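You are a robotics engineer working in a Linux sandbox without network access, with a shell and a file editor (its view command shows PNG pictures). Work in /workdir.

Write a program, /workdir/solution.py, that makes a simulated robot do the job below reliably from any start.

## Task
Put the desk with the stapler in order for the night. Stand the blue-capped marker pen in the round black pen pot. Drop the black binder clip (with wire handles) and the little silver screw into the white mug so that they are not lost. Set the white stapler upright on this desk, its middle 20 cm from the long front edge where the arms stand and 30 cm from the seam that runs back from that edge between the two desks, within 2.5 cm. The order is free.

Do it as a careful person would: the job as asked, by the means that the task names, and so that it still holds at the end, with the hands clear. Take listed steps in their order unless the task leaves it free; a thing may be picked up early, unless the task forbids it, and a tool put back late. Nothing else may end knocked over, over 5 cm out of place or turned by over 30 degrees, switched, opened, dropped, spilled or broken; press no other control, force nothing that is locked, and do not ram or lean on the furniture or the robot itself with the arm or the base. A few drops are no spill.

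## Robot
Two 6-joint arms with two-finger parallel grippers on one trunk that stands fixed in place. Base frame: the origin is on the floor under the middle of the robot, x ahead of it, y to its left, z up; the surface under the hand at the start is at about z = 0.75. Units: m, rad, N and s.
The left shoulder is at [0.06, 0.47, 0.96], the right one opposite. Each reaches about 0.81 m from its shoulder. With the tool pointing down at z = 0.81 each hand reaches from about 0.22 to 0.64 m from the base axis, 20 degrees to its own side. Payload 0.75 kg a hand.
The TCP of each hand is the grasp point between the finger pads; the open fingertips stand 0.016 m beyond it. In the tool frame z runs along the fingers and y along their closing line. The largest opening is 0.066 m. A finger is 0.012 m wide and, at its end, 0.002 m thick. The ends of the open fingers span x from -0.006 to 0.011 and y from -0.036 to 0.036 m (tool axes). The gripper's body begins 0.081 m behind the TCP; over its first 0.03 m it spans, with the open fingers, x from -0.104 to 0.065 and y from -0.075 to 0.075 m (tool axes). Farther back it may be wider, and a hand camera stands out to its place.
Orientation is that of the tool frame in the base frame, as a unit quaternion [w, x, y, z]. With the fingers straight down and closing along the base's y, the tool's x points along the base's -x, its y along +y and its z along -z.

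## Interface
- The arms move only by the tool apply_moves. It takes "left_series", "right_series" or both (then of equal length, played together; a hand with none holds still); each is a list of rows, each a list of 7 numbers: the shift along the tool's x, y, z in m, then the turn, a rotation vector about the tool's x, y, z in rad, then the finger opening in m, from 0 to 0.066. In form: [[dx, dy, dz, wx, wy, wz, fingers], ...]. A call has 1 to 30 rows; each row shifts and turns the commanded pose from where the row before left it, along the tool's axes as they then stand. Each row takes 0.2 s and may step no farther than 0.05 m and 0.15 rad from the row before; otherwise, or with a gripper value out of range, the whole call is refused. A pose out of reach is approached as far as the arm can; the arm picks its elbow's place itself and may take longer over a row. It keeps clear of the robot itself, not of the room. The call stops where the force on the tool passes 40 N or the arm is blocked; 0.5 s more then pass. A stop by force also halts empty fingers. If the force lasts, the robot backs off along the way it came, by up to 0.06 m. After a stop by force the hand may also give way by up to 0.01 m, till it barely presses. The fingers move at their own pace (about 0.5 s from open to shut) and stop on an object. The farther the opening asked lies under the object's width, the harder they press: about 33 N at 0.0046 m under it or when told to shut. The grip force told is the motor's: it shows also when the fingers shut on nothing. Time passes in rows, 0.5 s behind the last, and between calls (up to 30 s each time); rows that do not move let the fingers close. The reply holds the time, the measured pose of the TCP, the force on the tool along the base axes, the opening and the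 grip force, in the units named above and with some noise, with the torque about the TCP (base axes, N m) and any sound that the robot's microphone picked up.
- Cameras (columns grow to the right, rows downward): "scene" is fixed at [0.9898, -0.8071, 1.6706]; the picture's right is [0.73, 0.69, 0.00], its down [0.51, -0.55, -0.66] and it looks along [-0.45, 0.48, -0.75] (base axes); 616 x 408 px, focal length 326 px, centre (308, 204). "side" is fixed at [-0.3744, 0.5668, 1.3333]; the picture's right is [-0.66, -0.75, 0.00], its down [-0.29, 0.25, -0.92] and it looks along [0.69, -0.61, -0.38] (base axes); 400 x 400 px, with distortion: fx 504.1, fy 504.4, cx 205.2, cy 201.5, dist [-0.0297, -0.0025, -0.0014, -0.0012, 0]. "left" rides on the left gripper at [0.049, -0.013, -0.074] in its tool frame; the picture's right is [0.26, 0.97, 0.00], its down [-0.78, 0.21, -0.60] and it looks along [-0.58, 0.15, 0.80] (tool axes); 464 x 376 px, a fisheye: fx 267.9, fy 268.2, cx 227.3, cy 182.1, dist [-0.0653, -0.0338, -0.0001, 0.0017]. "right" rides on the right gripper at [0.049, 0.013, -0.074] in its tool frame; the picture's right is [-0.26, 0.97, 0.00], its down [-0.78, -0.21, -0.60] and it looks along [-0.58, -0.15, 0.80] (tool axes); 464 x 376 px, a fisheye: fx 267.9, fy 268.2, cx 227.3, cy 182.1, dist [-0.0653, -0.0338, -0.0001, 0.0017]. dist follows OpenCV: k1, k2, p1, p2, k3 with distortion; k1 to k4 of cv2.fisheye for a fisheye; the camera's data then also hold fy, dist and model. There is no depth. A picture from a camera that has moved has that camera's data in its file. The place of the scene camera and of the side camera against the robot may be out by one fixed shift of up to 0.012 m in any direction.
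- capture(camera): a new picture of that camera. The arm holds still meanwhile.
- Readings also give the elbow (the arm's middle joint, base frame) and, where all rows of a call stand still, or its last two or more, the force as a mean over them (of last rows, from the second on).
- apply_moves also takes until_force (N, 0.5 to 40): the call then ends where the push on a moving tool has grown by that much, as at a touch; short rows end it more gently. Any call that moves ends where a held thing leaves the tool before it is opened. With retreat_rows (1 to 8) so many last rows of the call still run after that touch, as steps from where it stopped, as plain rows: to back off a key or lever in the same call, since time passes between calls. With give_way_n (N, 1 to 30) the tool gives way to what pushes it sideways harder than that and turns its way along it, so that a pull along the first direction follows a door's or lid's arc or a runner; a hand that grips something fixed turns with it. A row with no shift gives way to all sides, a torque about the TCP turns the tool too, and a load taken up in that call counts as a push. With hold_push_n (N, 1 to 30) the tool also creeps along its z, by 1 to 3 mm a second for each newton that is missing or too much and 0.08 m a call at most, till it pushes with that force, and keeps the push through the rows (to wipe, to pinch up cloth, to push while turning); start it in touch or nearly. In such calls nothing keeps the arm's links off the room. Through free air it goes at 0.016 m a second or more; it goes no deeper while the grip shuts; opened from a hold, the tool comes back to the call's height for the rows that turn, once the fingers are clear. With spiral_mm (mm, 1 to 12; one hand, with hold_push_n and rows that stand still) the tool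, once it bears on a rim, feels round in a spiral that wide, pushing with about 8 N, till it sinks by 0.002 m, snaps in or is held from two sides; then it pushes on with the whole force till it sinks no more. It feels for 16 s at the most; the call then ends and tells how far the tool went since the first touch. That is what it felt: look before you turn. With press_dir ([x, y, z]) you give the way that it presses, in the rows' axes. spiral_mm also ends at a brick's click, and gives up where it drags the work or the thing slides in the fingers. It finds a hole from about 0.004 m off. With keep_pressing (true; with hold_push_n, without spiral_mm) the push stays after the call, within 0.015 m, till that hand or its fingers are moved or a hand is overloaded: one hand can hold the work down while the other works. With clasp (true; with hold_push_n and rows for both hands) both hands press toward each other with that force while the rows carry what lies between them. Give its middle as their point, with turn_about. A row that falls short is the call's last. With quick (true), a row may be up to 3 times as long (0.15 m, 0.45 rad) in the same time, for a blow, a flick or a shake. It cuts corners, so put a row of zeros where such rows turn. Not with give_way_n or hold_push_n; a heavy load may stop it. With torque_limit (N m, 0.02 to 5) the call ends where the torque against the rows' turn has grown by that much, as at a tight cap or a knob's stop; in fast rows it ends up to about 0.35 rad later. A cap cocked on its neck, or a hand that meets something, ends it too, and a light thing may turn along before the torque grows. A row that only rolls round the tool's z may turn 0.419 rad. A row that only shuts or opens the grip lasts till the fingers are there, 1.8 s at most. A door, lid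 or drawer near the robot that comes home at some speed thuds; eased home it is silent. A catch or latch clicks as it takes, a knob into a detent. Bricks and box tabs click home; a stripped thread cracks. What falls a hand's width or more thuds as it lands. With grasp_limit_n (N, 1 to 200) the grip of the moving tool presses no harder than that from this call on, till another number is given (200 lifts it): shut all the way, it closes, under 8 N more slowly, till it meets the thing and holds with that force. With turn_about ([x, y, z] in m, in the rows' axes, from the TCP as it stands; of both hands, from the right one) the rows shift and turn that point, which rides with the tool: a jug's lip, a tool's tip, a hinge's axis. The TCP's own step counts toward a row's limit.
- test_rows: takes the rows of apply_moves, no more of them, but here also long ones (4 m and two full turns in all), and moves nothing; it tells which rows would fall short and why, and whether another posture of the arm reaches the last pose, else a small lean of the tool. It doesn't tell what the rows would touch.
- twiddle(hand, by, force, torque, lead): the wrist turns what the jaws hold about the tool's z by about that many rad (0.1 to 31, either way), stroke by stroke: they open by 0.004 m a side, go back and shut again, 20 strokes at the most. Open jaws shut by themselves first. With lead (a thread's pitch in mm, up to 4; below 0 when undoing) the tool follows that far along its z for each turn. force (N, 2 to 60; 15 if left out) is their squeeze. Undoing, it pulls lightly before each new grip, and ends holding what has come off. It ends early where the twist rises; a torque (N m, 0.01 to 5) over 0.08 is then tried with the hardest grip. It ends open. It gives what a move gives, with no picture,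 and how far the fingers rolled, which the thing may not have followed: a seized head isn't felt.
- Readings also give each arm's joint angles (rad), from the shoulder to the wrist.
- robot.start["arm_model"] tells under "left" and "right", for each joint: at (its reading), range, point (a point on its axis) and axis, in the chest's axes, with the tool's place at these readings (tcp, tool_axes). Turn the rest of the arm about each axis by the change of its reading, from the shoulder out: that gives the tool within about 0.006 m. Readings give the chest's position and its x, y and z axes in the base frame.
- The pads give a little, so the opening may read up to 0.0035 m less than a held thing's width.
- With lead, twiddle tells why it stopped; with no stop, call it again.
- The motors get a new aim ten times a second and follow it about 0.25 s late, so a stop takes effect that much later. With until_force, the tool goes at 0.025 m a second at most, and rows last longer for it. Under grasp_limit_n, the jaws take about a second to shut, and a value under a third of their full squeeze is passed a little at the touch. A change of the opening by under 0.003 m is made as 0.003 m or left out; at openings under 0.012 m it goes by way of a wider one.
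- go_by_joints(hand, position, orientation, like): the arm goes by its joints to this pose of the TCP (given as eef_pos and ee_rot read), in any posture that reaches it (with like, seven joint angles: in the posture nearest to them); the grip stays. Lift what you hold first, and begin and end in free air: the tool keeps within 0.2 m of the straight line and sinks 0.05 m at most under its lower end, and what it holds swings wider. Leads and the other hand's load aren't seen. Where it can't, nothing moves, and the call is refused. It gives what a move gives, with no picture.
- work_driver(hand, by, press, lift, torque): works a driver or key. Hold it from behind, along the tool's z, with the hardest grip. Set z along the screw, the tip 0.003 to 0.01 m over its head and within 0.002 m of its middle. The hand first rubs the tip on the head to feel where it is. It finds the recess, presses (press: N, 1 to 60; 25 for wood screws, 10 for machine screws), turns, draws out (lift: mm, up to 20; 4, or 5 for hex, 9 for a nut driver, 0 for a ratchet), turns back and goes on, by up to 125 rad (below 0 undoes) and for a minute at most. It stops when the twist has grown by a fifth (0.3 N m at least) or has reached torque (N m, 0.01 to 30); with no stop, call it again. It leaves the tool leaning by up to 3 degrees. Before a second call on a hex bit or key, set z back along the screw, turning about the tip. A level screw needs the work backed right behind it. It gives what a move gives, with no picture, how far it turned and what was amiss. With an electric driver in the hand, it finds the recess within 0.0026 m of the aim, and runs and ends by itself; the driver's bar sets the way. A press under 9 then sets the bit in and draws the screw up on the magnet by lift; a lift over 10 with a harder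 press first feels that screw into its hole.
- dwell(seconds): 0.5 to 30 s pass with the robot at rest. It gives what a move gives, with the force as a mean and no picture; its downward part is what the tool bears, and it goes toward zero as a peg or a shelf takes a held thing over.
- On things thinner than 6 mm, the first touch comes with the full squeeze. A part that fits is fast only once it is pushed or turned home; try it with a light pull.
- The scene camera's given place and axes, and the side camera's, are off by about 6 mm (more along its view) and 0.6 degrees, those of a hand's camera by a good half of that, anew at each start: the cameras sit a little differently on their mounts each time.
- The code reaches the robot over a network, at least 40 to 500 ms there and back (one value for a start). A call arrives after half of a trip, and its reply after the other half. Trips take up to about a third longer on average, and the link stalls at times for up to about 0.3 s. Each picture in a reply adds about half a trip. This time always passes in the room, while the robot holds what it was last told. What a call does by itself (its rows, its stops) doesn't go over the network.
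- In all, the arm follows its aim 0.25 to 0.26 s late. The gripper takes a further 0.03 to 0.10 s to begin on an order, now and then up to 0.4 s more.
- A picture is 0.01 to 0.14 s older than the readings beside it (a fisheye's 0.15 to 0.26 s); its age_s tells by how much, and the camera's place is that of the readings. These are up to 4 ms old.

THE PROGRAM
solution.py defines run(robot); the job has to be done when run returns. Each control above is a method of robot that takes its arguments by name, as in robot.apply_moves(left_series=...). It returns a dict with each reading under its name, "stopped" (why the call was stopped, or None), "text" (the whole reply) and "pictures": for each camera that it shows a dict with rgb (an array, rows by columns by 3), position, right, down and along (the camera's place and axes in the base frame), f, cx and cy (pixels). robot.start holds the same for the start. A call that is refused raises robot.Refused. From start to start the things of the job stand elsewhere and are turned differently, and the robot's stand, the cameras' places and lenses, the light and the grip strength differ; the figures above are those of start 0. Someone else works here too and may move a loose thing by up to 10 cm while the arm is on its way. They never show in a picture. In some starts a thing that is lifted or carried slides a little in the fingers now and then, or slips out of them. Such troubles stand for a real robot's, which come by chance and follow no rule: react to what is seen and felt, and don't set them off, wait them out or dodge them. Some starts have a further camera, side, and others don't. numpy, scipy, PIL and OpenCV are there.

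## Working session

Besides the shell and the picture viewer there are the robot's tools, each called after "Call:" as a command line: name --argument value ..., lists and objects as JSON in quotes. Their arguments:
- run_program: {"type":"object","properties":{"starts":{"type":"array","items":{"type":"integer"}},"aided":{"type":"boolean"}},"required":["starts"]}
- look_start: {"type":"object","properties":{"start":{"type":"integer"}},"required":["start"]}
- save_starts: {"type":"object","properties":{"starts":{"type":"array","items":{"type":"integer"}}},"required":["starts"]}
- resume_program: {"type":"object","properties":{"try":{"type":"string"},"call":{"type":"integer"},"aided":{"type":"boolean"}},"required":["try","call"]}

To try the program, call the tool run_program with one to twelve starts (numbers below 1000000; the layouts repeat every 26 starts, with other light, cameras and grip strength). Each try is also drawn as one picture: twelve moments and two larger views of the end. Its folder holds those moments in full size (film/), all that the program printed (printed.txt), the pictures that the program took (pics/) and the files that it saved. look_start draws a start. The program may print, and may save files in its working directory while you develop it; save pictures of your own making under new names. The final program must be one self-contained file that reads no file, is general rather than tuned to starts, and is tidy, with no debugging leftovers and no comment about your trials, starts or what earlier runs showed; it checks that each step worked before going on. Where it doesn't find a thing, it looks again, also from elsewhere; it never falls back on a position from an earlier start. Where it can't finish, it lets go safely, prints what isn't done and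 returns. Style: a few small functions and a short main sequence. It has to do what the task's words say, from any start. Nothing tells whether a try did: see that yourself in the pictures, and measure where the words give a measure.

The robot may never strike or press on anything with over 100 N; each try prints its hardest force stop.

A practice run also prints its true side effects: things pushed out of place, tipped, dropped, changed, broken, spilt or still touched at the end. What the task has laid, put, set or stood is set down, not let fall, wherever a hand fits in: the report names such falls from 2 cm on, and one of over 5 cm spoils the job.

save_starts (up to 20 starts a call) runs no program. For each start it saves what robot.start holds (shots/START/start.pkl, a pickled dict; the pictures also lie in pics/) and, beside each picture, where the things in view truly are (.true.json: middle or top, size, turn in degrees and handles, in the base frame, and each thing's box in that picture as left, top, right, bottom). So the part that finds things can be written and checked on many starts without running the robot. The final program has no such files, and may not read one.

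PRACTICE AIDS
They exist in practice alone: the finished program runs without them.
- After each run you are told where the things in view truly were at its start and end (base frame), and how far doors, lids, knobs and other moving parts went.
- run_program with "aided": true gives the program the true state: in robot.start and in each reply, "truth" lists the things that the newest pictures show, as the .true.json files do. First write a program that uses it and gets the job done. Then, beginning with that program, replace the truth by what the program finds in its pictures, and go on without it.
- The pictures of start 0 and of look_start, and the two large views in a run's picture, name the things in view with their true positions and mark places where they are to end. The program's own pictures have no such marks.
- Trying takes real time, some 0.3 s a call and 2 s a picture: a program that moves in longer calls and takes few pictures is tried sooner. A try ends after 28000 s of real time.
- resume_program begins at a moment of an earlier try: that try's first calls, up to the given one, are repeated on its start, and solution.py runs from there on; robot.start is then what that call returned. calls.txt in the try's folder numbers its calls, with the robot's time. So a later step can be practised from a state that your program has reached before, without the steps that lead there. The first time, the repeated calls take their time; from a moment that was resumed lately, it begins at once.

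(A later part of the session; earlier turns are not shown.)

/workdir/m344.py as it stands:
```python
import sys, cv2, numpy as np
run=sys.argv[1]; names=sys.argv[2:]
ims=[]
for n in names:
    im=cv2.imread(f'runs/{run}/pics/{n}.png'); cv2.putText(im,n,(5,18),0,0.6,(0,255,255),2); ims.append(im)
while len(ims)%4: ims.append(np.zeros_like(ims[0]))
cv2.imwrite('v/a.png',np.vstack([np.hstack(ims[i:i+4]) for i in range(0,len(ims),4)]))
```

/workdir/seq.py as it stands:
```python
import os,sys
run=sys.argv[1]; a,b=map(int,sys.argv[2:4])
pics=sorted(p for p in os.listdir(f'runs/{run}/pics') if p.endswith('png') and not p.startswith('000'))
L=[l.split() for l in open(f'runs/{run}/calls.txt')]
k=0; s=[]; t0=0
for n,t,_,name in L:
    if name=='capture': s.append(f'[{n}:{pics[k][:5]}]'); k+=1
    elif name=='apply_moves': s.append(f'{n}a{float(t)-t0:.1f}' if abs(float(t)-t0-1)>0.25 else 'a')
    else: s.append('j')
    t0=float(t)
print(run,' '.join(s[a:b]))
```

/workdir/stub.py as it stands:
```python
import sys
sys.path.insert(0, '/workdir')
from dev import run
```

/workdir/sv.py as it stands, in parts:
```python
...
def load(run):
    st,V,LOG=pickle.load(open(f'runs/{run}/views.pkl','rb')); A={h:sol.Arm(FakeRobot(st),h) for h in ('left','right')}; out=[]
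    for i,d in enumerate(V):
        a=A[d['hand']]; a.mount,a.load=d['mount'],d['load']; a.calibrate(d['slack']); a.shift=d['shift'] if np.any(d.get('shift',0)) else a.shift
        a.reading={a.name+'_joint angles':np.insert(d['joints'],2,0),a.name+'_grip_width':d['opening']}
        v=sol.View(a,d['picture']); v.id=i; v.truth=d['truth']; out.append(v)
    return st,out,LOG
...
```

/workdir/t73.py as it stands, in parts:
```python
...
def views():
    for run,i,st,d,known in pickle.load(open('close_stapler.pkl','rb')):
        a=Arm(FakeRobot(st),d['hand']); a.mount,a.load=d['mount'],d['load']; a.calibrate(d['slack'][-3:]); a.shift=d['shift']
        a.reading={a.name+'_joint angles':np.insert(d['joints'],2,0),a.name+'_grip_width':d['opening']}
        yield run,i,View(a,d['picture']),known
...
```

Call:
run_program --starts '[360,361,362,363,364,365,366,367]'

```text
start 360: the program ran to its end; ended at 428 s after 339 calls; force stops 2, the hardest at 40 N; side effects: none; picture: runs/060_start360/film.png
truly, at the start (base frame, m): marker pen middle [0.308, -0.19, 0.759], turned 159.0 degrees; pen pot middle [0.597, -0.125, 0.799], turned 77.0 degrees; furniture screw middle [0.282, 0.209, 0.756], turned -148.0 degrees; mug middle [0.515, 0.178, 0.797], turned 19.0 degrees; binder clip middle [0.389, 0.06, 0.758], turned -30.0 degrees; stapler middle [0.636, 0.126, 0.763], turned -80.0 degrees; front right desk top [0.44, -0.15, 0.75], turned -90.0 degrees; stapler arm middle [0.636, 0.124, 0.792], turned to 0.0 degrees (shut 0.0, open 7.0)
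truly, at the end (base frame, m): marker pen middle [0.602, -0.122, 0.822], turned -4.0 degrees; pen pot middle [0.597, -0.125, 0.799], turned 77.0 degrees; furniture screw middle [0.511, 0.192, 0.761], turned 105.0 degrees; mug middle [0.513, 0.179, 0.797], turned 17.0 degrees; binder clip middle [0.481, 0.177, 0.782], turned -70.0 degrees; stapler middle [0.351, 0.15, 0.763], turned -75.0 degrees; front right desk top [0.44, -0.15, 0.75], turned -90.0 degrees
truly, parts that move: stapler arm turns from 0 (shut) to 7 (open) degrees: 0 at the start, 0 to 0 on the way, 0 at the end; staple magazine turns from 0 (shut) to 6 (open) degrees: -0 at the start, -0 to -0 on the way, -0 at the end; ball head thumb screw turns from 0 (shut) to 180 (open) degrees: 0 at the start, 0 to 0 on the way, 0 at the end; phone stand cradle turns from 0 (shut) to 50 (open) degrees: 0 at the start, 0 to 0 on the way, 0 at the end; ball head camera plate turns from 0 (shut) to 120 (open) degrees: -0 at the start, -0 to 0.2 on the way, 0 at the end; clamp jaw slides from 0 (shut) to 32 (open) mm: -0 at the start, -0 to -0 on the way, -0 at the end

start 361: the program ran to its end; ended at 778 s after 535 calls; force stops 0; side effects: none; picture: runs/060_start361/film.png
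truly, at the start (base frame, m): marker pen middle [0.295, -0.064, 0.759], turned -112.0 degrees; pen pot middle [0.612, -0.08, 0.799], turned -126.0 degrees; furniture screw middle [0.246, 0.349, 0.756], turned 174.0 degrees; mug middle [0.496, 0.189, 0.797], turned -62.0 degrees; binder clip middle [0.373, 0.036, 0.758], turned 104.0 degrees; stapler middle [0.625, 0.281, 0.763], turned -81.0 degrees; front right desk top [0.44, -0.1, 0.75], turned -90.0 degrees; stapler arm middle [0.625, 0.28, 0.792], turned to 0.0 degrees (shut 0.0, open 7.0); ball head thumb screw middle [0.696, 0.24, 0.768], turned to 0.0 degrees (shut 0.0, open 180.0); camera ball head middle [0.693, 0.211, 0.767], turned -90.0 degrees; ball head camera plate middle [0.717, 0.192, 0.767], turned to -0.0 degrees (shut 0.0, open 120.0)
truly, at the end (base frame, m): marker pen middle [0.293, -0.073, 0.759], turned -113.0 degrees; pen pot middle [0.612, -0.08, 0.799], turned -126.0 degrees; furniture screw middle [0.483, 0.208, 0.761], turned -42.0 degrees; mug middle [0.496, 0.189, 0.797], turned -62.0 degrees; binder clip middle [0.484, 0.208, 0.767], turned -117.0 degrees; stapler middle [0.352, 0.202, 0.763], turned -91.0 degrees; front right desk top [0.44, -0.1, 0.75], turned -90.0 degrees; stapler arm middle [0.352, 0.201, 0.792], turned to 0.0 degrees (shut 0.0, open 7.0)
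truly, parts that move: stapler arm turns from 0 (shut) to 7 (open) degrees: 0 at the start, 0 to 0 on the way, 0 at the end; ball head thumb screw turns from 0 (shut) to 180 (open) degrees: 0 at the start, 0 to 0 on the way, 0 at the end; ball head camera plate turns from 0 (shut) to 120 (open) degrees: -0 at the start, -0 to -0 on the way, -0 at the end; staple magazine turns from 0 (shut) to 6 (open) degrees: -0 at the start, -0 to -0 on the way, -0 at the end; phone stand cradle turns from 0 (shut) to 50 (open) degrees: 0 at the start, 0 to 0 on the way, 0 at the end; clamp jaw slides from 0 (shut) to 32 (open) mm: -0 at the start, -0 to -0 on the way, -0 at the end
the pot was not found
the pot was not found
Not done: the pen was not seen in its place.

start 362: the program ran to its end; ended at 1448 s after 740 calls; force stops 0; side effects: none; picture: runs/060_start362/film.png
truly, at the start (base frame, m): marker pen middle [0.325, -0.079, 0.759], turned -125.0 degrees; pen pot middle [0.448, -0.148, 0.799], turned -59.0 degrees; furniture screw middle [0.369, 0.374, 0.756], turned 87.0 degrees; mug middle [0.491, 0.208, 0.797], turned -169.0 degrees; binder clip middle [0.365, 0.093, 0.758], turned 15.0 degrees; stapler middle [0.619, 0.13, 0.763], turned -81.0 degrees; front right desk top [0.44, -0.15, 0.75], turned -90.0 degrees; stapler arm middle [0.619, 0.129, 0.792], turned to 0.0 degrees (shut 0.0, open 7.0); staple magazine middle [0.618, 0.132, 0.771], turned to -0.0 degrees (shut 0.0, open 6.0); ball head thumb screw middle [0.696, 0.189, 0.768], turned to 0.0 degrees (shut 0.0, open 180.0); camera ball head middle [0.694, 0.161, 0.767], turned -90.0 degrees; ball head camera plate middle [0.717, 0.142, 0.767], turned to -0.0 degrees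 (shut 0.0, open 120.0); phone stand cradle middle [0.708, 0.062, 0.787], turned to 0.0 degrees (shut 0.0, open 50.0)
truly, at the end (base frame, m): marker pen middle [0.453, -0.148, 0.822], turned 21.0 degrees; pen pot middle [0.448, -0.148, 0.799], turned -59.0 degrees; furniture screw middle [0.505, 0.195, 0.761], turned -102.0 degrees; mug middle [0.491, 0.209, 0.797], turned -169.0 degrees; binder clip middle [0.522, 0.221, 0.782], turned 40.0 degrees; stapler middle [0.349, 0.153, 0.763], turned 120.0 degrees; front right desk top [0.44, -0.15, 0.75], turned -90.0 degrees
truly, parts that move: stapler arm turns from 0 (shut) to 7 (open) degrees: 0 at the start, 0 to 0 on the way, 0 at the end; staple magazine turns from 0 (shut) to 6 (open) degrees: -0 at the start, -0 to -0 on the way, -0 at the end; ball head thumb screw turns from 0 (shut) to 180 (open) degrees: 0 at the start, 0 to 0 on the way, 0 at the end; ball head camera plate turns from 0 (shut) to 120 (open) degrees: -0 at the start, -0 to -0 on the way, -0 at the end; phone stand cradle turns from 0 (shut) to 50 (open) degrees: 0 at the start, 0 to 0 on the way, 0 at the end; clamp jaw slides from 0 (shut) to 32 (open) mm: -0 at the start, -0 to -0 on the way, -0 at the end
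the stapler is not where it was
the stapler was not found
no way to take the stapler
the stapler was not found
Not done: the stapler was not seen in its place.

start 363: the program ran to its end; ended at 538 s after 350 calls; force stops 0; side effects: none; picture: runs/060_start363/film.png
truly, at the start (base frame, m): marker pen middle [0.344, 0.043, 0.759], turned 61.0 degrees; pen pot middle [0.459, -0.073, 0.799], turned -94.0 degrees; furniture screw middle [0.443, 0.338, 0.756], turned 28.0 degrees; mug middle [0.596, 0.332, 0.797], turned -35.0 degrees; binder clip middle [0.463, 0.04, 0.758], turned 46.0 degrees; stapler middle [0.674, 0.14, 0.763], turned -81.0 degrees; front right desk top [0.49, -0.1, 0.75], turned -90.0 degrees; stapler arm middle [0.674, 0.139, 0.792], turned to 0.0 degrees (shut 0.0, open 7.0)
truly, at the end (base frame, m): marker pen middle [0.463, -0.079, 0.822], turned -111.0 degrees; pen pot middle [0.459, -0.073, 0.799], turned -94.0 degrees; mug middle [0.596, 0.332, 0.797], turned -35.0 degrees; binder clip middle [0.584, 0.34, 0.787], turned -42.0 degrees; stapler middle [0.4, 0.2, 0.763], turned -150.0 degrees; front right desk top [0.49, -0.1, 0.75], turned -90.0 degrees
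truly, parts that move: stapler arm turns from 0 (shut) to 7 (open) degrees: 0 at the start, 0 to 0 on the way, 0 at the end; staple magazine turns from 0 (shut) to 6 (open) degrees: -0 at the start, -0 to -0 on the way, -0 at the end; ball head thumb screw turns from 0 (shut) to 180 (open) degrees: 0 at the start, 0 to 0 on the way, 0 at the end; ball head camera plate turns from 0 (shut) to 120 (open) degrees: -0 at the start, -0 to -0 on the way, -0 at the end; phone stand cradle turns from 0 (shut) to 50 (open) degrees: 0 at the start, 0 to 0 on the way, 0 at the end; clamp jaw slides from 0 (shut) to 32 (open) mm: -0 at the start, -0 to -0 on the way, -0 at the end

start 364: the program ran to its end; ended at 560 s after 393 calls; force stops 0; side effects: none; picture: runs/060_start364/film.png
truly, at the start (base frame, m): marker pen middle [0.349, -0.049, 0.759], turned -34.0 degrees; pen pot middle [0.38, -0.264, 0.799], turned -50.0 degrees; furniture screw middle [0.312, 0.106, 0.756], turned -69.0 degrees; mug middle [0.344, 0.243, 0.797], turned 99.0 degrees; binder clip middle [0.451, -0.094, 0.758], turned 171.0 degrees; stapler middle [0.586, 0.076, 0.763], turned -81.0 degrees; front right desk top [0.39, -0.2, 0.75], turned -90.0 degrees; stapler arm middle [0.586, 0.074, 0.792], turned to 0.0 degrees (shut 0.0, open 7.0)
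truly, at the end (base frame, m): marker pen middle [0.384, -0.264, 0.821], turned -64.0 degrees; pen pot middle [0.38, -0.264, 0.799], turned -50.0 degrees; mug middle [0.344, 0.243, 0.797], turned 99.0 degrees; binder clip middle [0.345, 0.219, 0.765], turned -154.0 degrees; stapler middle [0.294, 0.103, 0.763], turned 161.0 degrees; front right desk top [0.39, -0.2, 0.75], turned -90.0 degrees
truly, parts that move: stapler arm turns from 0 (shut) to 7 (open) degrees: 0 at the start, 0 to 0 on the way, 0 at the end; staple magazine turns from 0 (shut) to 6 (open) degrees: -0 at the start, -0 to -0 on the way, -0 at the end; ball head thumb screw turns from 0 (shut) to 180 (open) degrees: 0 at the start, 0 to 0 on the way, 0 at the end; ball head camera plate turns from 0 (shut) to 120 (open) degrees: -0 at the start, -0 to -0 on the way, 0 at the end; phone stand cradle turns from 0 (shut) to 50 (open) degrees: 0 at the start, 0 to 0 on the way, 0 at the end; clamp jaw slides from 0 (shut) to 32 (open) mm: -0 at the start, -0 to -0 on the way, -0 at the end
the stapler is not where it was

start 365: the program ran to its end; ended at 477 s after 341 calls; force stops 0; side effects: none; picture: runs/060_start365/film.png
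truly, at the start (base frame, m): marker pen middle [0.261, -0.16, 0.759], turned -126.0 degrees; pen pot middle [0.479, -0.148, 0.799], turned 90.0 degrees; furniture screw middle [0.404, 0.201, 0.756], turned -28.0 degrees; mug middle [0.576, 0.278, 0.797], turned -12.0 degrees; binder clip middle [0.462, 0.131, 0.758], turned -125.0 degrees; stapler middle [0.617, 0.092, 0.763], turned -81.0 degrees; front right desk top [0.44, -0.15, 0.75], turned -90.0 degrees
truly, at the end (base frame, m): marker pen middle [0.485, -0.147, 0.822], turned -34.0 degrees; pen pot middle [0.479, -0.148, 0.799], turned 90.0 degrees; mug middle [0.655, 0.316, 0.797], turned -11.0 degrees; binder clip middle [0.634, 0.331, 0.782], turned -151.0 degrees; stapler middle [0.35, 0.149, 0.763], turned -151.0 degrees; front right desk top [0.44, -0.15, 0.75], turned -90.0 degrees
truly, parts that move: stapler arm turns from 0 (shut) to 7 (open) degrees: 0 at the start, 0 to 0 on the way, -0 at the end; staple magazine turns from 0 (shut) to 6 (open) degrees: -0 at the start, -0 to -0 on the way, -0 at the end; ball head thumb screw turns from 0 (shut) to 180 (open) degrees: 0 at the start, 0 to 0 on the way, 0 at the end; phone stand cradle turns from 0 (shut) to 50 (open) degrees: 0 at the start, 0 to 0 on the way, 0 at the end; ball head camera plate turns from 0 (shut) to 120 (open) degrees: -0 at the start, -0 to -0 on the way, -0 at the end; clamp jaw slides from 0 (shut) to 32 (open) mm: -0 at the start, -0 to -0 on the way, -0 at the end

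start 366: the program ran to its end; ended at 502 s after 382 calls; force stops 0; side effects: none; picture: runs/060_start366/film.png
truly, at the start (base frame, m): marker pen middle [0.288, -0.008, 0.759], turned 173.0 degrees; pen pot middle [0.471, -0.045, 0.799], turned -115.0 degrees; furniture screw middle [0.34, 0.217, 0.756], turned 18.0 degrees; mug middle [0.475, 0.374, 0.797], turned 43.0 degrees; binder clip middle [0.604, 0.079, 0.758], turned -160.0 degrees; stapler middle [0.667, 0.193, 0.763], turned -81.0 degrees; front right desk top [0.49, -0.15, 0.75], turned -90.0 degrees
truly, at the end (base frame, m): marker pen middle [0.473, -0.041, 0.822], turned 178.0 degrees; pen pot middle [0.473, -0.042, 0.799], turned -115.0 degrees; furniture screw middle [0.473, 0.351, 0.763], turned 38.0 degrees; mug middle [0.475, 0.374, 0.797], turned 43.0 degrees; binder clip middle [0.457, 0.358, 0.765], turned 167.0 degrees; stapler middle [0.401, 0.151, 0.763], turned -135.0 degrees; front right desk top [0.49, -0.15, 0.75], turned -90.0 degrees
truly, parts that move: stapler arm turns from 0 (shut) to 7 (open) degrees: 0 at the start, 0 to 0 on the way, 0 at the end; staple magazine turns from 0 (shut) to 6 (open) degrees: -0 at the start, -0 to -0 on the way, -0 at the end; ball head thumb screw turns from 0 (shut) to 180 (open) degrees: 0 at the start, 0 to 0 on the way, 0 at the end; ball head camera plate turns from 0 (shut) to 120 (open) degrees: -0 at the start, -0 to -0 on the way, -0 at the end; phone stand cradle turns from 0 (shut) to 50 (open) degrees: 0 at the start, 0 to 0 on the way, 0 at the end; clamp jaw slides from 0 (shut) to 32 (open) mm: -0 at the start, -0 to -0 on the way, -0 at the end
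the pen is not where it was

start 367: the program ran to its end; ended at 486 s after 378 calls; force stops 0; side effects: none; picture: runs/060_start367/film.png
truly, at the start (base frame, m): marker pen middle [0.362, 0.058, 0.759], turned 169.0 degrees; pen pot middle [0.447, -0.107, 0.799], turned 172.0 degrees; furniture screw middle [0.32, 0.268, 0.756], turned 13.0 degrees; mug middle [0.403, 0.406, 0.797], turned -76.0 degrees; binder clip middle [0.489, 0.039, 0.758], turned -130.0 degrees; stapler middle [0.621, 0.207, 0.763], turned -81.0 degrees; front right desk top [0.44, -0.1, 0.75], turned -90.0 degrees
truly, at the end (base frame, m): marker pen middle [0.456, -0.11, 0.822], turned -22.0 degrees; pen pot middle [0.448, -0.109, 0.799], turned 172.0 degrees; furniture screw middle [0.377, 0.411, 0.761], turned 177.0 degrees; mug middle [0.403, 0.406, 0.797], turned -76.0 degrees; binder clip middle [0.392, 0.42, 0.782], turned -64.0 degrees; stapler middle [0.353, 0.2, 0.763], turned -150.0 degrees; front right desk top [0.44, -0.1, 0.75], turned -90.0 degrees; stapler arm middle [0.352, 0.199, 0.792], turned to -0.0 degrees (shut 0.0, open 7.0)
truly, parts that move: stapler arm turns from 0 (shut) to 7 (open) degrees: 0 at the start, 0 to 0.3 on the way, -0 at the end; staple magazine turns from 0 (shut) to 6 (open) degrees: -0 at the start, -0 to -0 on the way, -0 at the end; ball head thumb screw turns from 0 (shut) to 180 (open) degrees: 0 at the start, 0 to 0 on the way, 0 at the end; phone stand cradle turns from 0 (shut) to 50 (open) degrees: 0 at the start, 0 to 0 on the way, 0 at the end; ball head camera plate turns from 0 (shut) to 120 (open) degrees: -0 at the start, -0 to -0 on the way, -0 at the end; clamp jaw slides from 0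 (shut) to 32 (open) mm: -0 at the start, -0 to -0 on the way, -0 at the end
the pen is not where it was
```

```bash
cd /workdir && python seq.py 060_start361 0 540; python seq.py 060_start362 240 740; python m344.py 060_start361 $(ls runs/060_start361/pics | grep png | grep -v ^000 | head -12 | sed 's/.png//')
```

```text
060_start361 1a6.6 j j [4:005_l] j [6:007_l] j [8:010_l] j [10:012_l] j [12:014_l] j [14:016_l] j j j [18:021_r] j [20:023_r] j [22:026_r] j [24:028_r] j [26:030_r] j [28:032_r] j j j j [33:038_l] j j j [37:043_l] j j j [41:048_r] j j j j 46a1.3 [47:056_l] a a a a a a a a a a a a a [61:072_l] a a a a a a a a a a a a a 75a1.3 76a1.4 a a j j j j [83:097_l] j j j [87:102_l] j 89a6.6 j [91:108_l] j j j j [96:113_l] j j j [100:118_l] j [102:120_l] j [104:122_l] j [106:125_l] j [108:127_l] j [110:129_l] j j j [114:134_r] j [116:136_r] j [118:138_r] j [120:140_r] j [122:142_r] j [124:145_r] j j j j j [130:152_l] j j [133:155_l] j [135:157_l] j j [138:161_l] j j [141:164_l] j [143:166_l] j [145:168_l] j [147:170_l] j [149:172_l] j [151:175_l] j j j [155:179_r] j [157:181_r] j [159:183_r] j [161:185_r] j [163:187_r] j [165:190_r] j j j [169:195_l] j [171:197_l] j [173:199_l] j [175:201_l] j [177:203_l] j [179:205_l] j j j [183:210_r] j [185:212_r] j [187:214_r] j [189:216_r] j [191:218_r] j [193:220_r] j j j [197:225_l] j [199:227_l] j [201:229_l] j [203:231_l] j [205:233_l] j [207:235_l] j j j [211:239_r] j [213:242_r] j [215:244_r] j [217:246_r] j [219:248_r] j [221:250_r] j j 224a7.0 225a6.5 a a a a a a a a a a 236a2.2 237a2.5 238a1.4 a 240a2.2 a a j j [245:276_l] j j 248a1.3 [249:281_l] j j j a [254:286_l] a a a a a a a a a a a a a [268:300_l] a a a a a a a a a a a a 281a2.5 282a1.4 j j [285:318_l] j a a a a a a a a a a a a a a a a a [304:338_l] 305a1.6 306a1.7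 307a1.4 j [309:343_l] j [311:345_l] j j 314a1.9 [315:349_l] 316a1.4 a a a a a a a a a a a [328:363_l] a a a a a a a a a a a a a 342a1.4 343a1.3 j j [346:382_l] j a a a a a a a a a a a a a a [362:398_l] 363a2.2 364a1.8 365a1.3 j [367:403_l] j [369:405_l] j [371:407_l] j j [374:411_l] j j j a [379:416_l] a a a a a a a a a [389:426_l] a a a a a a a a a a a a a a a a a a a a a a 412a1.3 413a1.4 414a5.2 415a5.0 a a a a a a a a 424a2.2 425a2.5 426a1.4 j j [429:468_l] j [431:470_l] j j j j [436:475_l] j j [439:478_l] j [441:480_l] j [443:482_l] j [445:484_l] j [447:486_l] j [449:488_l] j j j [453:492_r] j [455:495_r] j [457:497_r] j [459:499_r] j [461:501_r] j [463:503_r] j j j [467:507_l] j [469:510_l] j [471:512_l] j [473:514_l] j [475:516_l] j [477:518_l] j j j [481:522_r] j [483:524_r] j [485:526_r] j [487:528_r] j [489:530_r] j [491:532_r] j j j [495:537_l] j [497:539_l] j [499:541_l] j [501:543_l] j [503:545_l] j [505:547_l] j j j [509:551_r] j [511:553_r] j [513:555_r] j [515:557_r] j [517:559_r] j [519:561_r] 520a26.1 a j j j [525:568_l] j j [528:571_l] j j j [532:575_l] j j
060_start362 [241:277_l] 242a3.0 243a2.1 244a1.8 j j j [248:285_l] j [250:287_l] j [252:289_l] j j [255:292_l] j j j 259a6.9 260a1.7 [261:299_l] 262a1.6 263a1.5 264a1.4 265a1.3 266a1.3 267a1.3 268a1.4 269a1.3 270a1.3 [271:309_l] 272a1.5 273a1.4 274a1.3 275a1.3 276a1.4 277a1.3 278a1.4 279a1.4 280a1.3 281a1.3 282a1.3 283a1.4 284a1.3 285a1.3 286a1.4 287a1.3 288a1.4 289a1.4 290a1.3 291a1.4 292a1.3 293a1.4 294a1.3 295a1.7 296a2.0 297a7.3 298a6.9 j j 301a1.4 302a1.3 303a1.3 304a1.4 305a1.3 306a1.3 307a1.4 308a1.3 309a1.4 310a2.6 311a2.9 312a1.7 j j [315:356_l] j j [318:359_l] j j j [322:364_l] j j [325:367_l] j [327:369_l] j [329:371_l] j [331:373_l] j [333:375_l] j [335:377_l] j j j [339:382_r] j [341:384_r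] j [343:386_r] j [345:388_r] j [347:390_r] j [349:392_r] j j j [353:397_l] j [355:399_l] j [357:401_l] j [359:403_l] j [361:405_l] j [363:407_l] j j j [367:411_r] j [369:413_r] j [371:415_r] j [373:417_r] j [375:420_r] j [377:422_r] j j j [381:427_l] j [383:429_l] j [385:431_l] j [387:433_l] j [389:435_l] j [391:437_l] j j j [395:441_r] j [397:443_r] j [399:445_r] j [401:447_r] j [403:449_r] j [405:452_r] j j j j 410a1.8 [411:459_l] 412a2.8 413a2.7 414a1.5 415a1.5 j j [418:466_l] j [420:468_l] j [422:470_l] j [424:472_l] j [426:474_l] j [428:476_l] j j j [432:480_r] j [434:483_r] j [436:485_r] j [438:487_r] j [440:489_r] j [442:491_r] j j j [446:496_l] j [448:498_l] j [450:500_l] j [452:502_l] j [454:504_l] j [456:506_l] j j j [460:510_r] j [462:512_r] j [464:514_r] j [466:516_r] j [468:518_r] j [470:520_r] j j j [474:525_l] j [476:527_l] j [478:529_l] j [480:531_l] j [482:533_l] j [484:535_l] j j j [488:539_r] j [490:541_r] j [492:543_r] j [494:545_r] j [496:547_r] j [498:549_r] 499a27.0 500a1.5 j j j [504:556_l] j [506:558_l] j [508:560_l] j [510:562_l] j [512:564_l] j [514:566_l] j j j [518:570_r] j [520:572_r] j [522:574_r] j [524:576_r] j [526:578_r] j [528:580_r] j j j [532:585_l] j [534:587_l] j [536:589_l] j [538:591_l] j [540:593_l] j [542:595_l] j j j [546:599_r] j [548:601_r] j [550:603_r] j [552:605_r] j [554:607_r] j [556:609_r] j j j [560:614_l] j j [563:617_l] j j j [567:621_l] j j [570:624_l] j [572:626_l] j [574:628_l] j [576:630_l] j [578:632_l] j [580:634_l] j j j [584:638_r] j [586:640_r] j [588:642_r] j [590:644_r] j [592:646_r] j [594:648_r] j j j [598:653_l] j [600:655_l] j [602:657_l] j [604:659_l] j [606:661_l] j [608:663_l] j j j [612:667_r] j [614:669_r] j [616:671_r] j [618:673_r] j [620:675_r] j [622:677_r] j j j [626:682_l] j [628:684_l] j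 [630:686_l] j [632:688_l] j [634:690_l] j [636:692_l] j j j [640:696_r] j [642:698_r] j [644:700_r] j [646:702_r] j [648:704_r] j [650:706_r] 651a26.2 652a1.5 j j j [656:713_l] j [658:715_l] j [660:717_l] j [662:719_l] j [664:721_l] j [666:723_l] j j j [670:727_r] j [672:729_r] j [674:731_r] j [676:733_r] j [678:735_r] j [680:737_r] j j j [684:742_l] j [686:744_l] j [688:746_l] j [690:748_l] j [692:750_l] j [694:752_l] j j j [698:756_r] j [700:758_r] j [702:760_r] j [704:762_r] j [706:764_r] j [708:766_r] j j j [712:770_l] j [714:772_l] j [716:774_l] j [718:776_l] j [720:779_l] j [722:781_l] j j j [726:785_r] j [728:787_r] j [730:789_r] j [732:791_r] j [734:793_r] j [736:795_r] 737a24.5 738a1.5 j j
```

View /workdir/v/a.png

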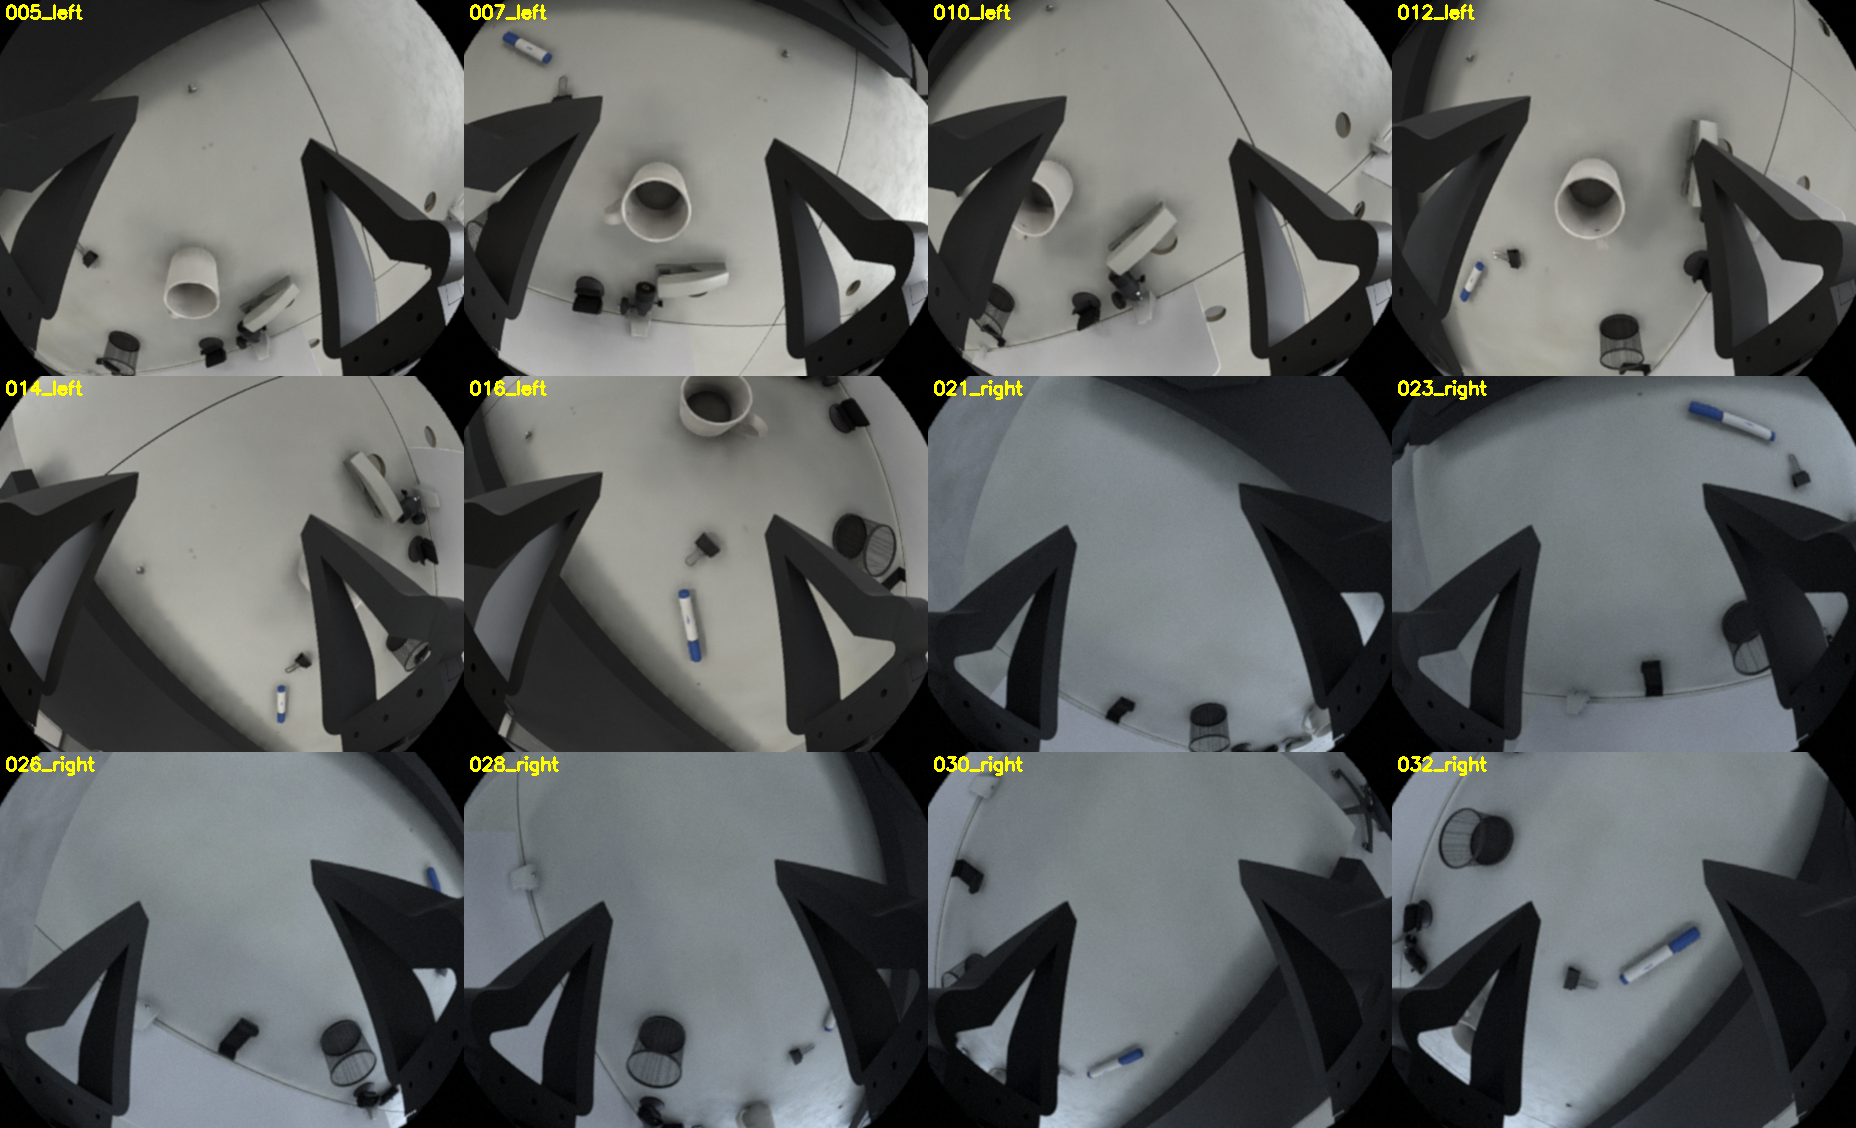

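```bash
cd /workdir && python m344.py 060_start361 048_right 097_left 102_left 108_left 113_left 152_left 155_left 157_left 161_left 140_right 145_right 129_left; cp stub.py solution.py
```

```text
(no output)
```

View /workdir/v/a.png

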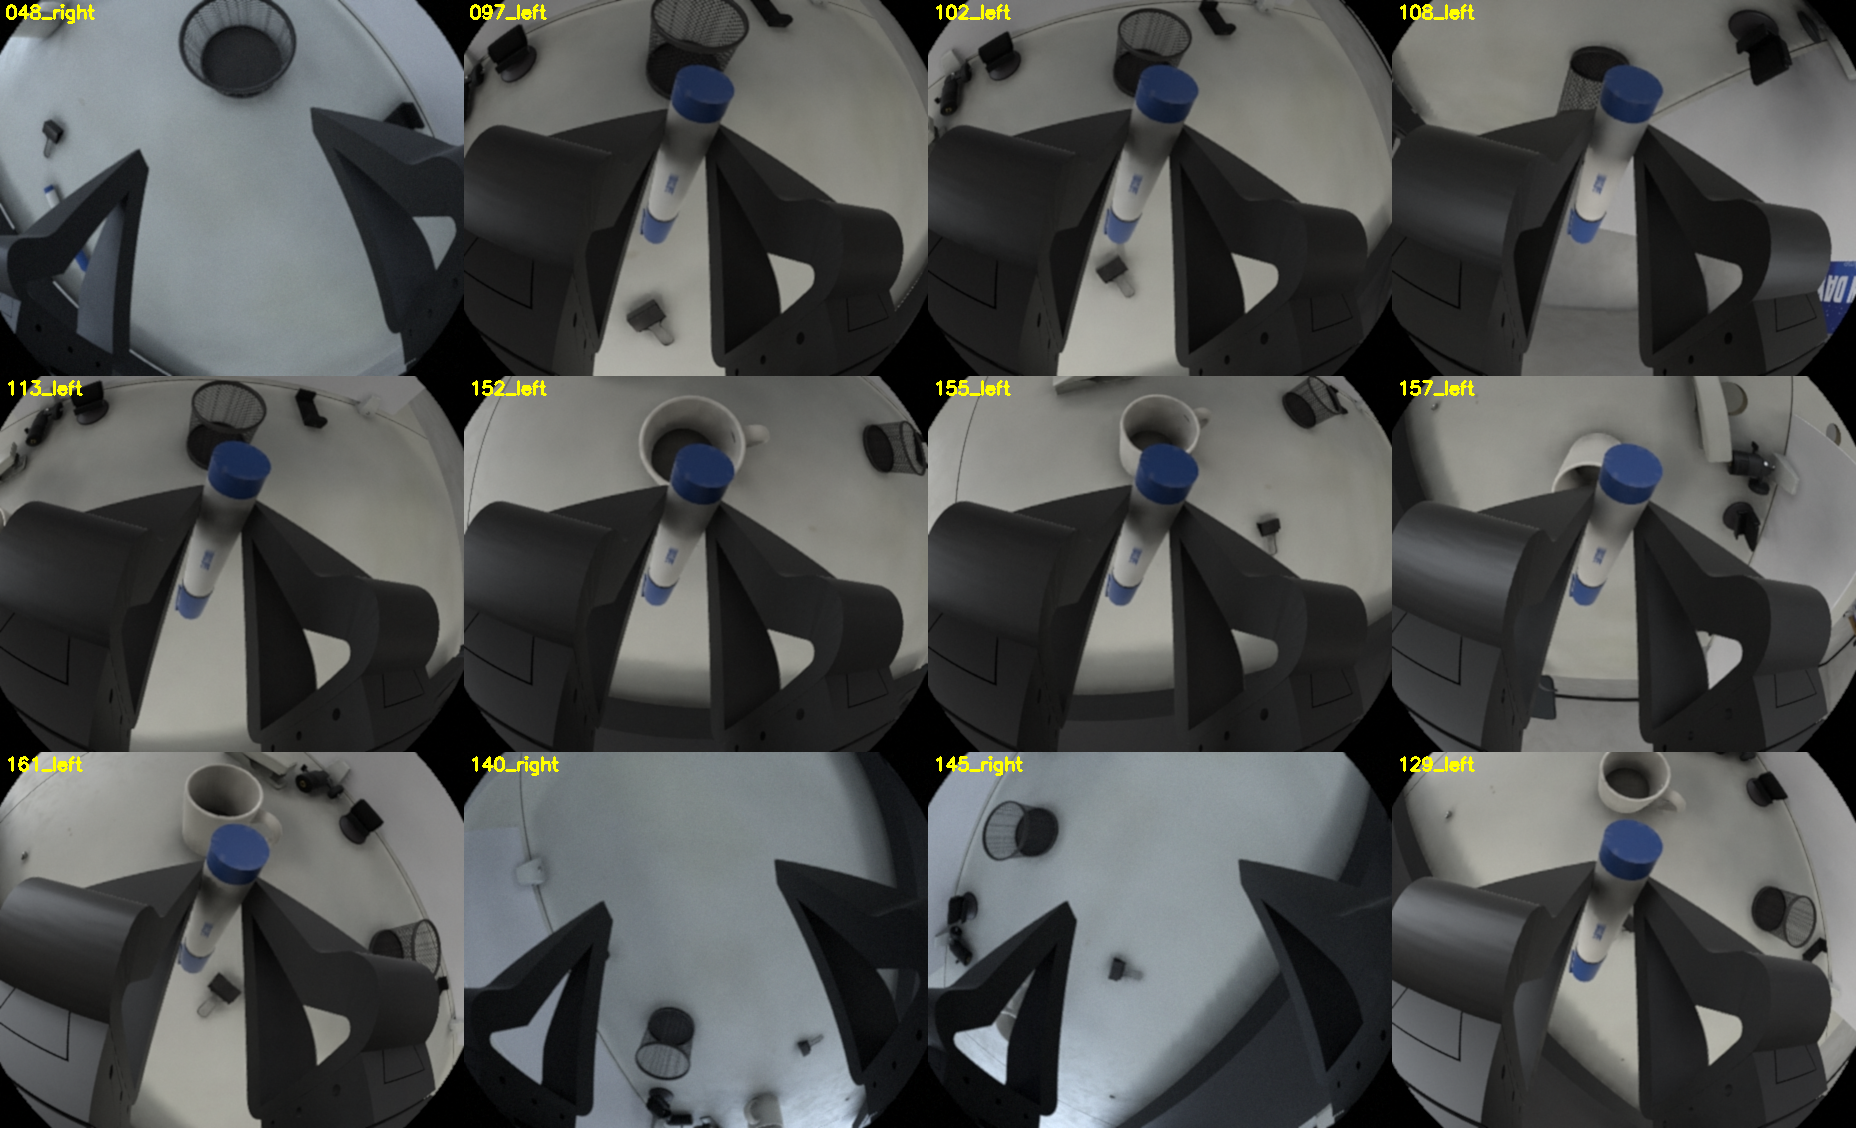

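Call:
run_program --starts '[361,362]' --aided true

```text
start 361: the program ran to its end; ended at 777 s after 566 calls; force stops 0; side effects: none; picture: runs/061_start361/film.png
truly, at the start (base frame, m): marker pen middle [0.295, -0.064, 0.759], turned -112.0 degrees; pen pot middle [0.612, -0.08, 0.799], turned -126.0 degrees; furniture screw middle [0.246, 0.349, 0.756], turned 174.0 degrees; mug middle [0.496, 0.189, 0.797], turned -62.0 degrees; binder clip middle [0.373, 0.036, 0.758], turned 104.0 degrees; stapler middle [0.625, 0.281, 0.763], turned -81.0 degrees; front right desk top [0.44, -0.1, 0.75], turned -90.0 degrees; stapler arm middle [0.625, 0.28, 0.792], turned to 0.0 degrees (shut 0.0, open 7.0); ball head thumb screw middle [0.696, 0.24, 0.768], turned to 0.0 degrees (shut 0.0, open 180.0); camera ball head middle [0.693, 0.211, 0.767], turned -90.0 degrees; ball head camera plate middle [0.717, 0.192, 0.767], turned to -0.0 degrees (shut 0.0, open 120.0)
truly, at the end (base frame, m): marker pen middle [0.604, -0.081, 0.822], turned -150.0 degrees; pen pot middle [0.612, -0.08, 0.799], turned -127.0 degrees; furniture screw middle [0.489, 0.181, 0.761], turned -44.0 degrees; mug middle [0.496, 0.189, 0.797], turned -62.0 degrees; binder clip middle [0.483, 0.206, 0.759], turned -88.0 degrees; stapler middle [0.35, 0.206, 0.763], turned 88.0 degrees; front right desk top [0.44, -0.1, 0.75], turned -90.0 degrees; stapler arm middle [0.35, 0.208, 0.792], turned to 0.0 degrees (shut 0.0, open 7.0)
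truly, parts that move: stapler arm turns from 0 (shut) to 7 (open) degrees: 0 at the start, 0 to 0 on the way, 0 at the end; ball head thumb screw turns from 0 (shut) to 180 (open) degrees: 0 at the start, 0 to 0 on the way, 0 at the end; ball head camera plate turns from 0 (shut) to 120 (open) degrees: -0 at the start, -0 to -0 on the way, -0 at the end; staple magazine turns from 0 (shut) to 6 (open) degrees: -0 at the start, -0 to -0 on the way, -0 at the end; phone stand cradle turns from 0 (shut) to 50 (open) degrees: 0 at the start, 0 to 0 on the way, 0 at the end; clamp jaw slides from 0 (shut) to 32 (open) mm: -0 at the start, -0 to -0 on the way, -0 at the end
the left arm was stopped: stopped (left hand): the held thing left the tool; the commanded pose is now the measured one
the stapler was not found
the stapler was not found
Not done: the stapler was not seen in its place.

start 362: the program ran to its end; ended at 514 s after 323 calls; force stops 1, the hardest at 40 N; side effects: none; picture: runs/061_start362/film.png
truly, at the start (base frame, m): marker pen middle [0.325, -0.079, 0.759], turned -125.0 degrees; pen pot middle [0.448, -0.148, 0.799], turned -59.0 degrees; furniture screw middle [0.369, 0.374, 0.756], turned 87.0 degrees; mug middle [0.491, 0.208, 0.797], turned -169.0 degrees; binder clip middle [0.365, 0.093, 0.758], turned 15.0 degrees; stapler middle [0.619, 0.13, 0.763], turned -81.0 degrees; front right desk top [0.44, -0.15, 0.75], turned -90.0 degrees; stapler arm middle [0.619, 0.129, 0.792], turned to 0.0 degrees (shut 0.0, open 7.0); staple magazine middle [0.618, 0.132, 0.771], turned to -0.0 degrees (shut 0.0, open 6.0); ball head thumb screw middle [0.696, 0.189, 0.768], turned to 0.0 degrees (shut 0.0, open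 180.0); camera ball head middle [0.694, 0.161, 0.767], turned -90.0 degrees; ball head camera plate middle [0.717, 0.142, 0.767], turned to -0.0 degrees (shut 0.0, open 120.0); phone stand cradle middle [0.708, 0.062, 0.787], turned to 0.0 degrees (shut 0.0, open 50.0)
truly, at the end (base frame, m): marker pen middle [0.446, -0.144, 0.822], turned -61.0 degrees; pen pot middle [0.448, -0.148, 0.799], turned -59.0 degrees; mug middle [0.491, 0.209, 0.797], turned -169.0 degrees; binder clip middle [0.508, 0.209, 0.773], turned -152.0 degrees; stapler middle [0.35, 0.147, 0.763], turned 121.0 degrees; front right desk top [0.44, -0.15, 0.75], turned -90.0 degrees
truly, parts that move: stapler arm turns from 0 (shut) to 7 (open) degrees: 0 at the start, -0.2 to 0.4 on the way, 0 at the end; staple magazine turns from 0 (shut) to 6 (open) degrees: -0 at the start, -0 to 2.5 on the way, -0 at the end; ball head thumb screw turns from 0 (shut) to 180 (open) degrees: 0 at the start, 0 to 0 on the way, 0 at the end; ball head camera plate turns from 0 (shut) to 120 (open) degrees: -0 at the start, -0 to -0 on the way, -0 at the end; phone stand cradle turns from 0 (shut) to 50 (open) degrees: 0 at the start, 0 to 0 on the way, 0 at the end; clamp jaw slides from 0 (shut) to 32 (open) mm: -0 at the start, -0 to -0 on the way, -0 at the end
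```

```bash
cd /workdir && cp sol_v18.py solution.py; for s in 361 362; do f=$(ls -d runs/*_start$s | tail -1); echo $f; grep "find pot\|find stapler\|slack\|seam\|PLAN\|RETRY\|stapler close" $f/trace.txt | cut -c1-120 | head -50; done
```

```text
runs/061_start361
slack (-3,0,0,8,28,0) mount (445,-90,-724)
slack (3,0,0,-11,41,-10) mount (479,125,-707)
seam (511)
seam (762)
  find pot 0 12 -> (606,-76) (0) score 0.54 next 0.12 err (-6,4) 0
  find stapler 0 12 -> (614,292) (281) score 0.77 next 0.25 err (-11,11) 2
seam (505)
seam (763)
  find pot 14 1 -> (609,-70) (0) score 0.76  err (-3,10) 0
PLAN pen left cost 0.39 point (-46,0,9) tilt -24 roll 0 (312,-17,770) None
RETRY in swing the left arm was stopped: stopped (left hand): the held thing left the tool; the commanded pose is now th
RETRY in put_in the left arm was stopped: stopped (left hand): the held thing left the tool; the commanded pose is now t
  find pot 17 1 -> (611,-68) (0) score 0.79  err (-1,12) 0
  find pot 18 12 -> (603,-73) (0) score 0.45 next 0.13 err (-9,7) 0
  find stapler 18 12 -> (615,291) (281) score 0.75 next 0.23 err (-10,10) 2
PLAN pen right cost 0.79 point (46,0,9) tilt -24 roll 0 (271,-42,770) None
  find pot 32 1 -> (610,-79) (0) score 0.54  err (-2,1) 0
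  find pot 34 1 -> (609,-73) (0) score 0.71  err (-3,7) 0
PLAN screw left cost 0.86 point (0,0,6) tilt 24 roll 0 (246,351,766) None
PLAN screw left cost 2.08 point (0,0,6) tilt 24 roll 0 (250,348,766) None
PLAN clip left cost 0.05 point (-2,0,7) tilt 0 roll 0 (391,45,767) None
  find stapler 48 3 -> (624,280) (280) score 0.79 next 0.43 err (-1,-1) 1
PLAN stapler left cost 0.30 point (-10,0,13) tilt 16 roll 0 (621,297,769) None
  stapler close 51 0.78 (-2,-0,0)
  stapler close 52 0.65 (2,0,0)
  find stapler 53 3 -> (475,242) (168) score 0.36 next 0.24 err (125,36) 80
  find pot 56 12 -> (601,-75) (0) score 0.38 next 0.14 err (-11,5) 0
  find stapler 56 12 -> (344,203) (270) score 0.27 next 0.17 err (-6,-3) -178
  find pot 68 12 -> (606,-75) (0) score 0.29 next 0.09 err (-6,5) 0
  find stapler 68 12 -> (345,200) (274) score 0.44 next 0.42 err (-5,-6) -175
  find pot 80 12 -> (604,-85) (0) score 0.39 next 0.12 err (-8,-5) 0
  find stapler 80 12 -> (345,200) (271) score 0.42 next 0.34 err (-5,-6) -177
  find pot 92 12 -> (602,-72) (0) score 0.39 next 0.14 err (-10,8) 0
  find stapler 92 12 -> (335,201) (265) score 0.36 next 0.18 err (-15,-5) 177
  find pot 104 12 -> (608,-74) (0) score 0.33 next 0.09 err (-4,6) 0
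  find stapler 104 12 -> (666,492) (-8) score 0.41 next 0.40 err (316,286) -96
  find pot 116 12 -> (604,-87) (0) score 0.36 next 0.12 err (-8,-7) 0
  find stapler 116 12 -> (344,201) (271) score 0.41 next 0.26 err (-6,-5) -177
runs/061_start362
slack (-3,0,0,12,-0,-22) mount (472,-127,-671)
slack (-1,0,0,3,-1,42) mount (521,92,-768)
seam (451)
seam (760)
  find pot 0 12 -> (448,-146) (0) score 0.62 next 0.14 err (-0,2) 0
  find stapler 0 12 -> (619,130) (279) score 0.82 next 0.34 err (-0,0) 0
seam (451)
seam (763)
  find pot 14 1 -> (447,-147) (0) score 0.82  err (-1,1) 0
PLAN pen right cost 0.45 point (46,0,9) tilt -16 roll -0 (300,-115,769) None
  find pot 17 1 -> (447,-145) (0) score 0.78  err (-1,3) 0
  find pot 19 1 -> (447,-147) (0) score 0.83  err (-1,1) 0
PLAN screw left cost 0.11 point (0,0,6) tilt 0 roll 0 (376,370,767) None
PLAN clip left cost 0.11 point (-2,0,7) tilt 0 roll 0 (371,72,767) None
  find stapler 32 3 -> (620,127) (278) score 0.78 next 0.35 err (1,-3) -1
PLAN stapler left cost 3.76 point (-10,0,13) tilt 16 roll -8 (615,143,770) None
  stapler close 35 0.86 (0,0,0)
  stapler close 36 0.69 (0,0,0)
  find stapler 37 3 -> (347,149) (123) score 0.30 next 0.15 err (-3,2) 2
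```

```bash
cd /workdir && cat again.py devutil.py | head -120; python - <<'E'
import pickle,cv2,numpy as np
ims=[]
for run,ids in (('061_start361',[53,54,55,56,57,59,60,61]),('061_start362',[37,38,39,32])):
    start,V,LOG=pickle.load(open(f'runs/{run}/views.pkl','rb'))
    for i in ids:
        im=np.ascontiguousarray(V[i]['picture']['rgb'][...,::-1]); cv2.putText(im,f'{run[-3:]} {i}',(5,18),0,0.6,(0,255,255),2); ims.append(im)
cv2.imwrite('v/a.png',np.vstack([np.hstack(ims[i:i+4]) for i in range(0,len(ims),4)]))
E
```

```text
"""Practice experiment: recover the pen from a resumed state."""
import pickle, sol, dev
from sol import *
class Resumed:
    def __init__(s,robot):
        s.r=robot; first=pickle.load(open('/workdir/shots/20/start.pkl','rb'))
        now=robot.dwell(seconds=0.5); pics={h:robot.capture(camera=h)['pictures'][h] for h in ('left','right')}
        s.start={'arm_model':first['arm_model'],**robot.start,**now,'pictures':pics}
    def __getattr__(s,n): return getattr(s.r,n)
def job(robot):
    desk=Desk(robot); desk.explore(0); print(sol.put_away(desk,'pen'))
def run(robot):
    sol.run=job; dev.run(Resumed(robot))
import pickle, numpy as np
np.set_printoptions(suppress=True,linewidth=200,precision=3)
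class FakeRobot:
    class Refused(Exception): pass
    def __init__(s,start): s.start=start
def truth_poses(T):
    def P(n,d=0,a=0):
        t=T[n]; y=np.radians(t['yaw'])+a; return np.array([t['centre'][0]+d*np.cos(y),t['centre'][1]+d*np.sin(y),y])
    N=dict(pen=('marker pen',),pot=('pen pot',),screw=('furniture screw',),mug=('mug',-0.019),clip=('binder clip',-0.0165,np.pi/2),stapler=('stapler',))
    return {k:P(*v) for k,v in N.items() if v[0] in T}
```

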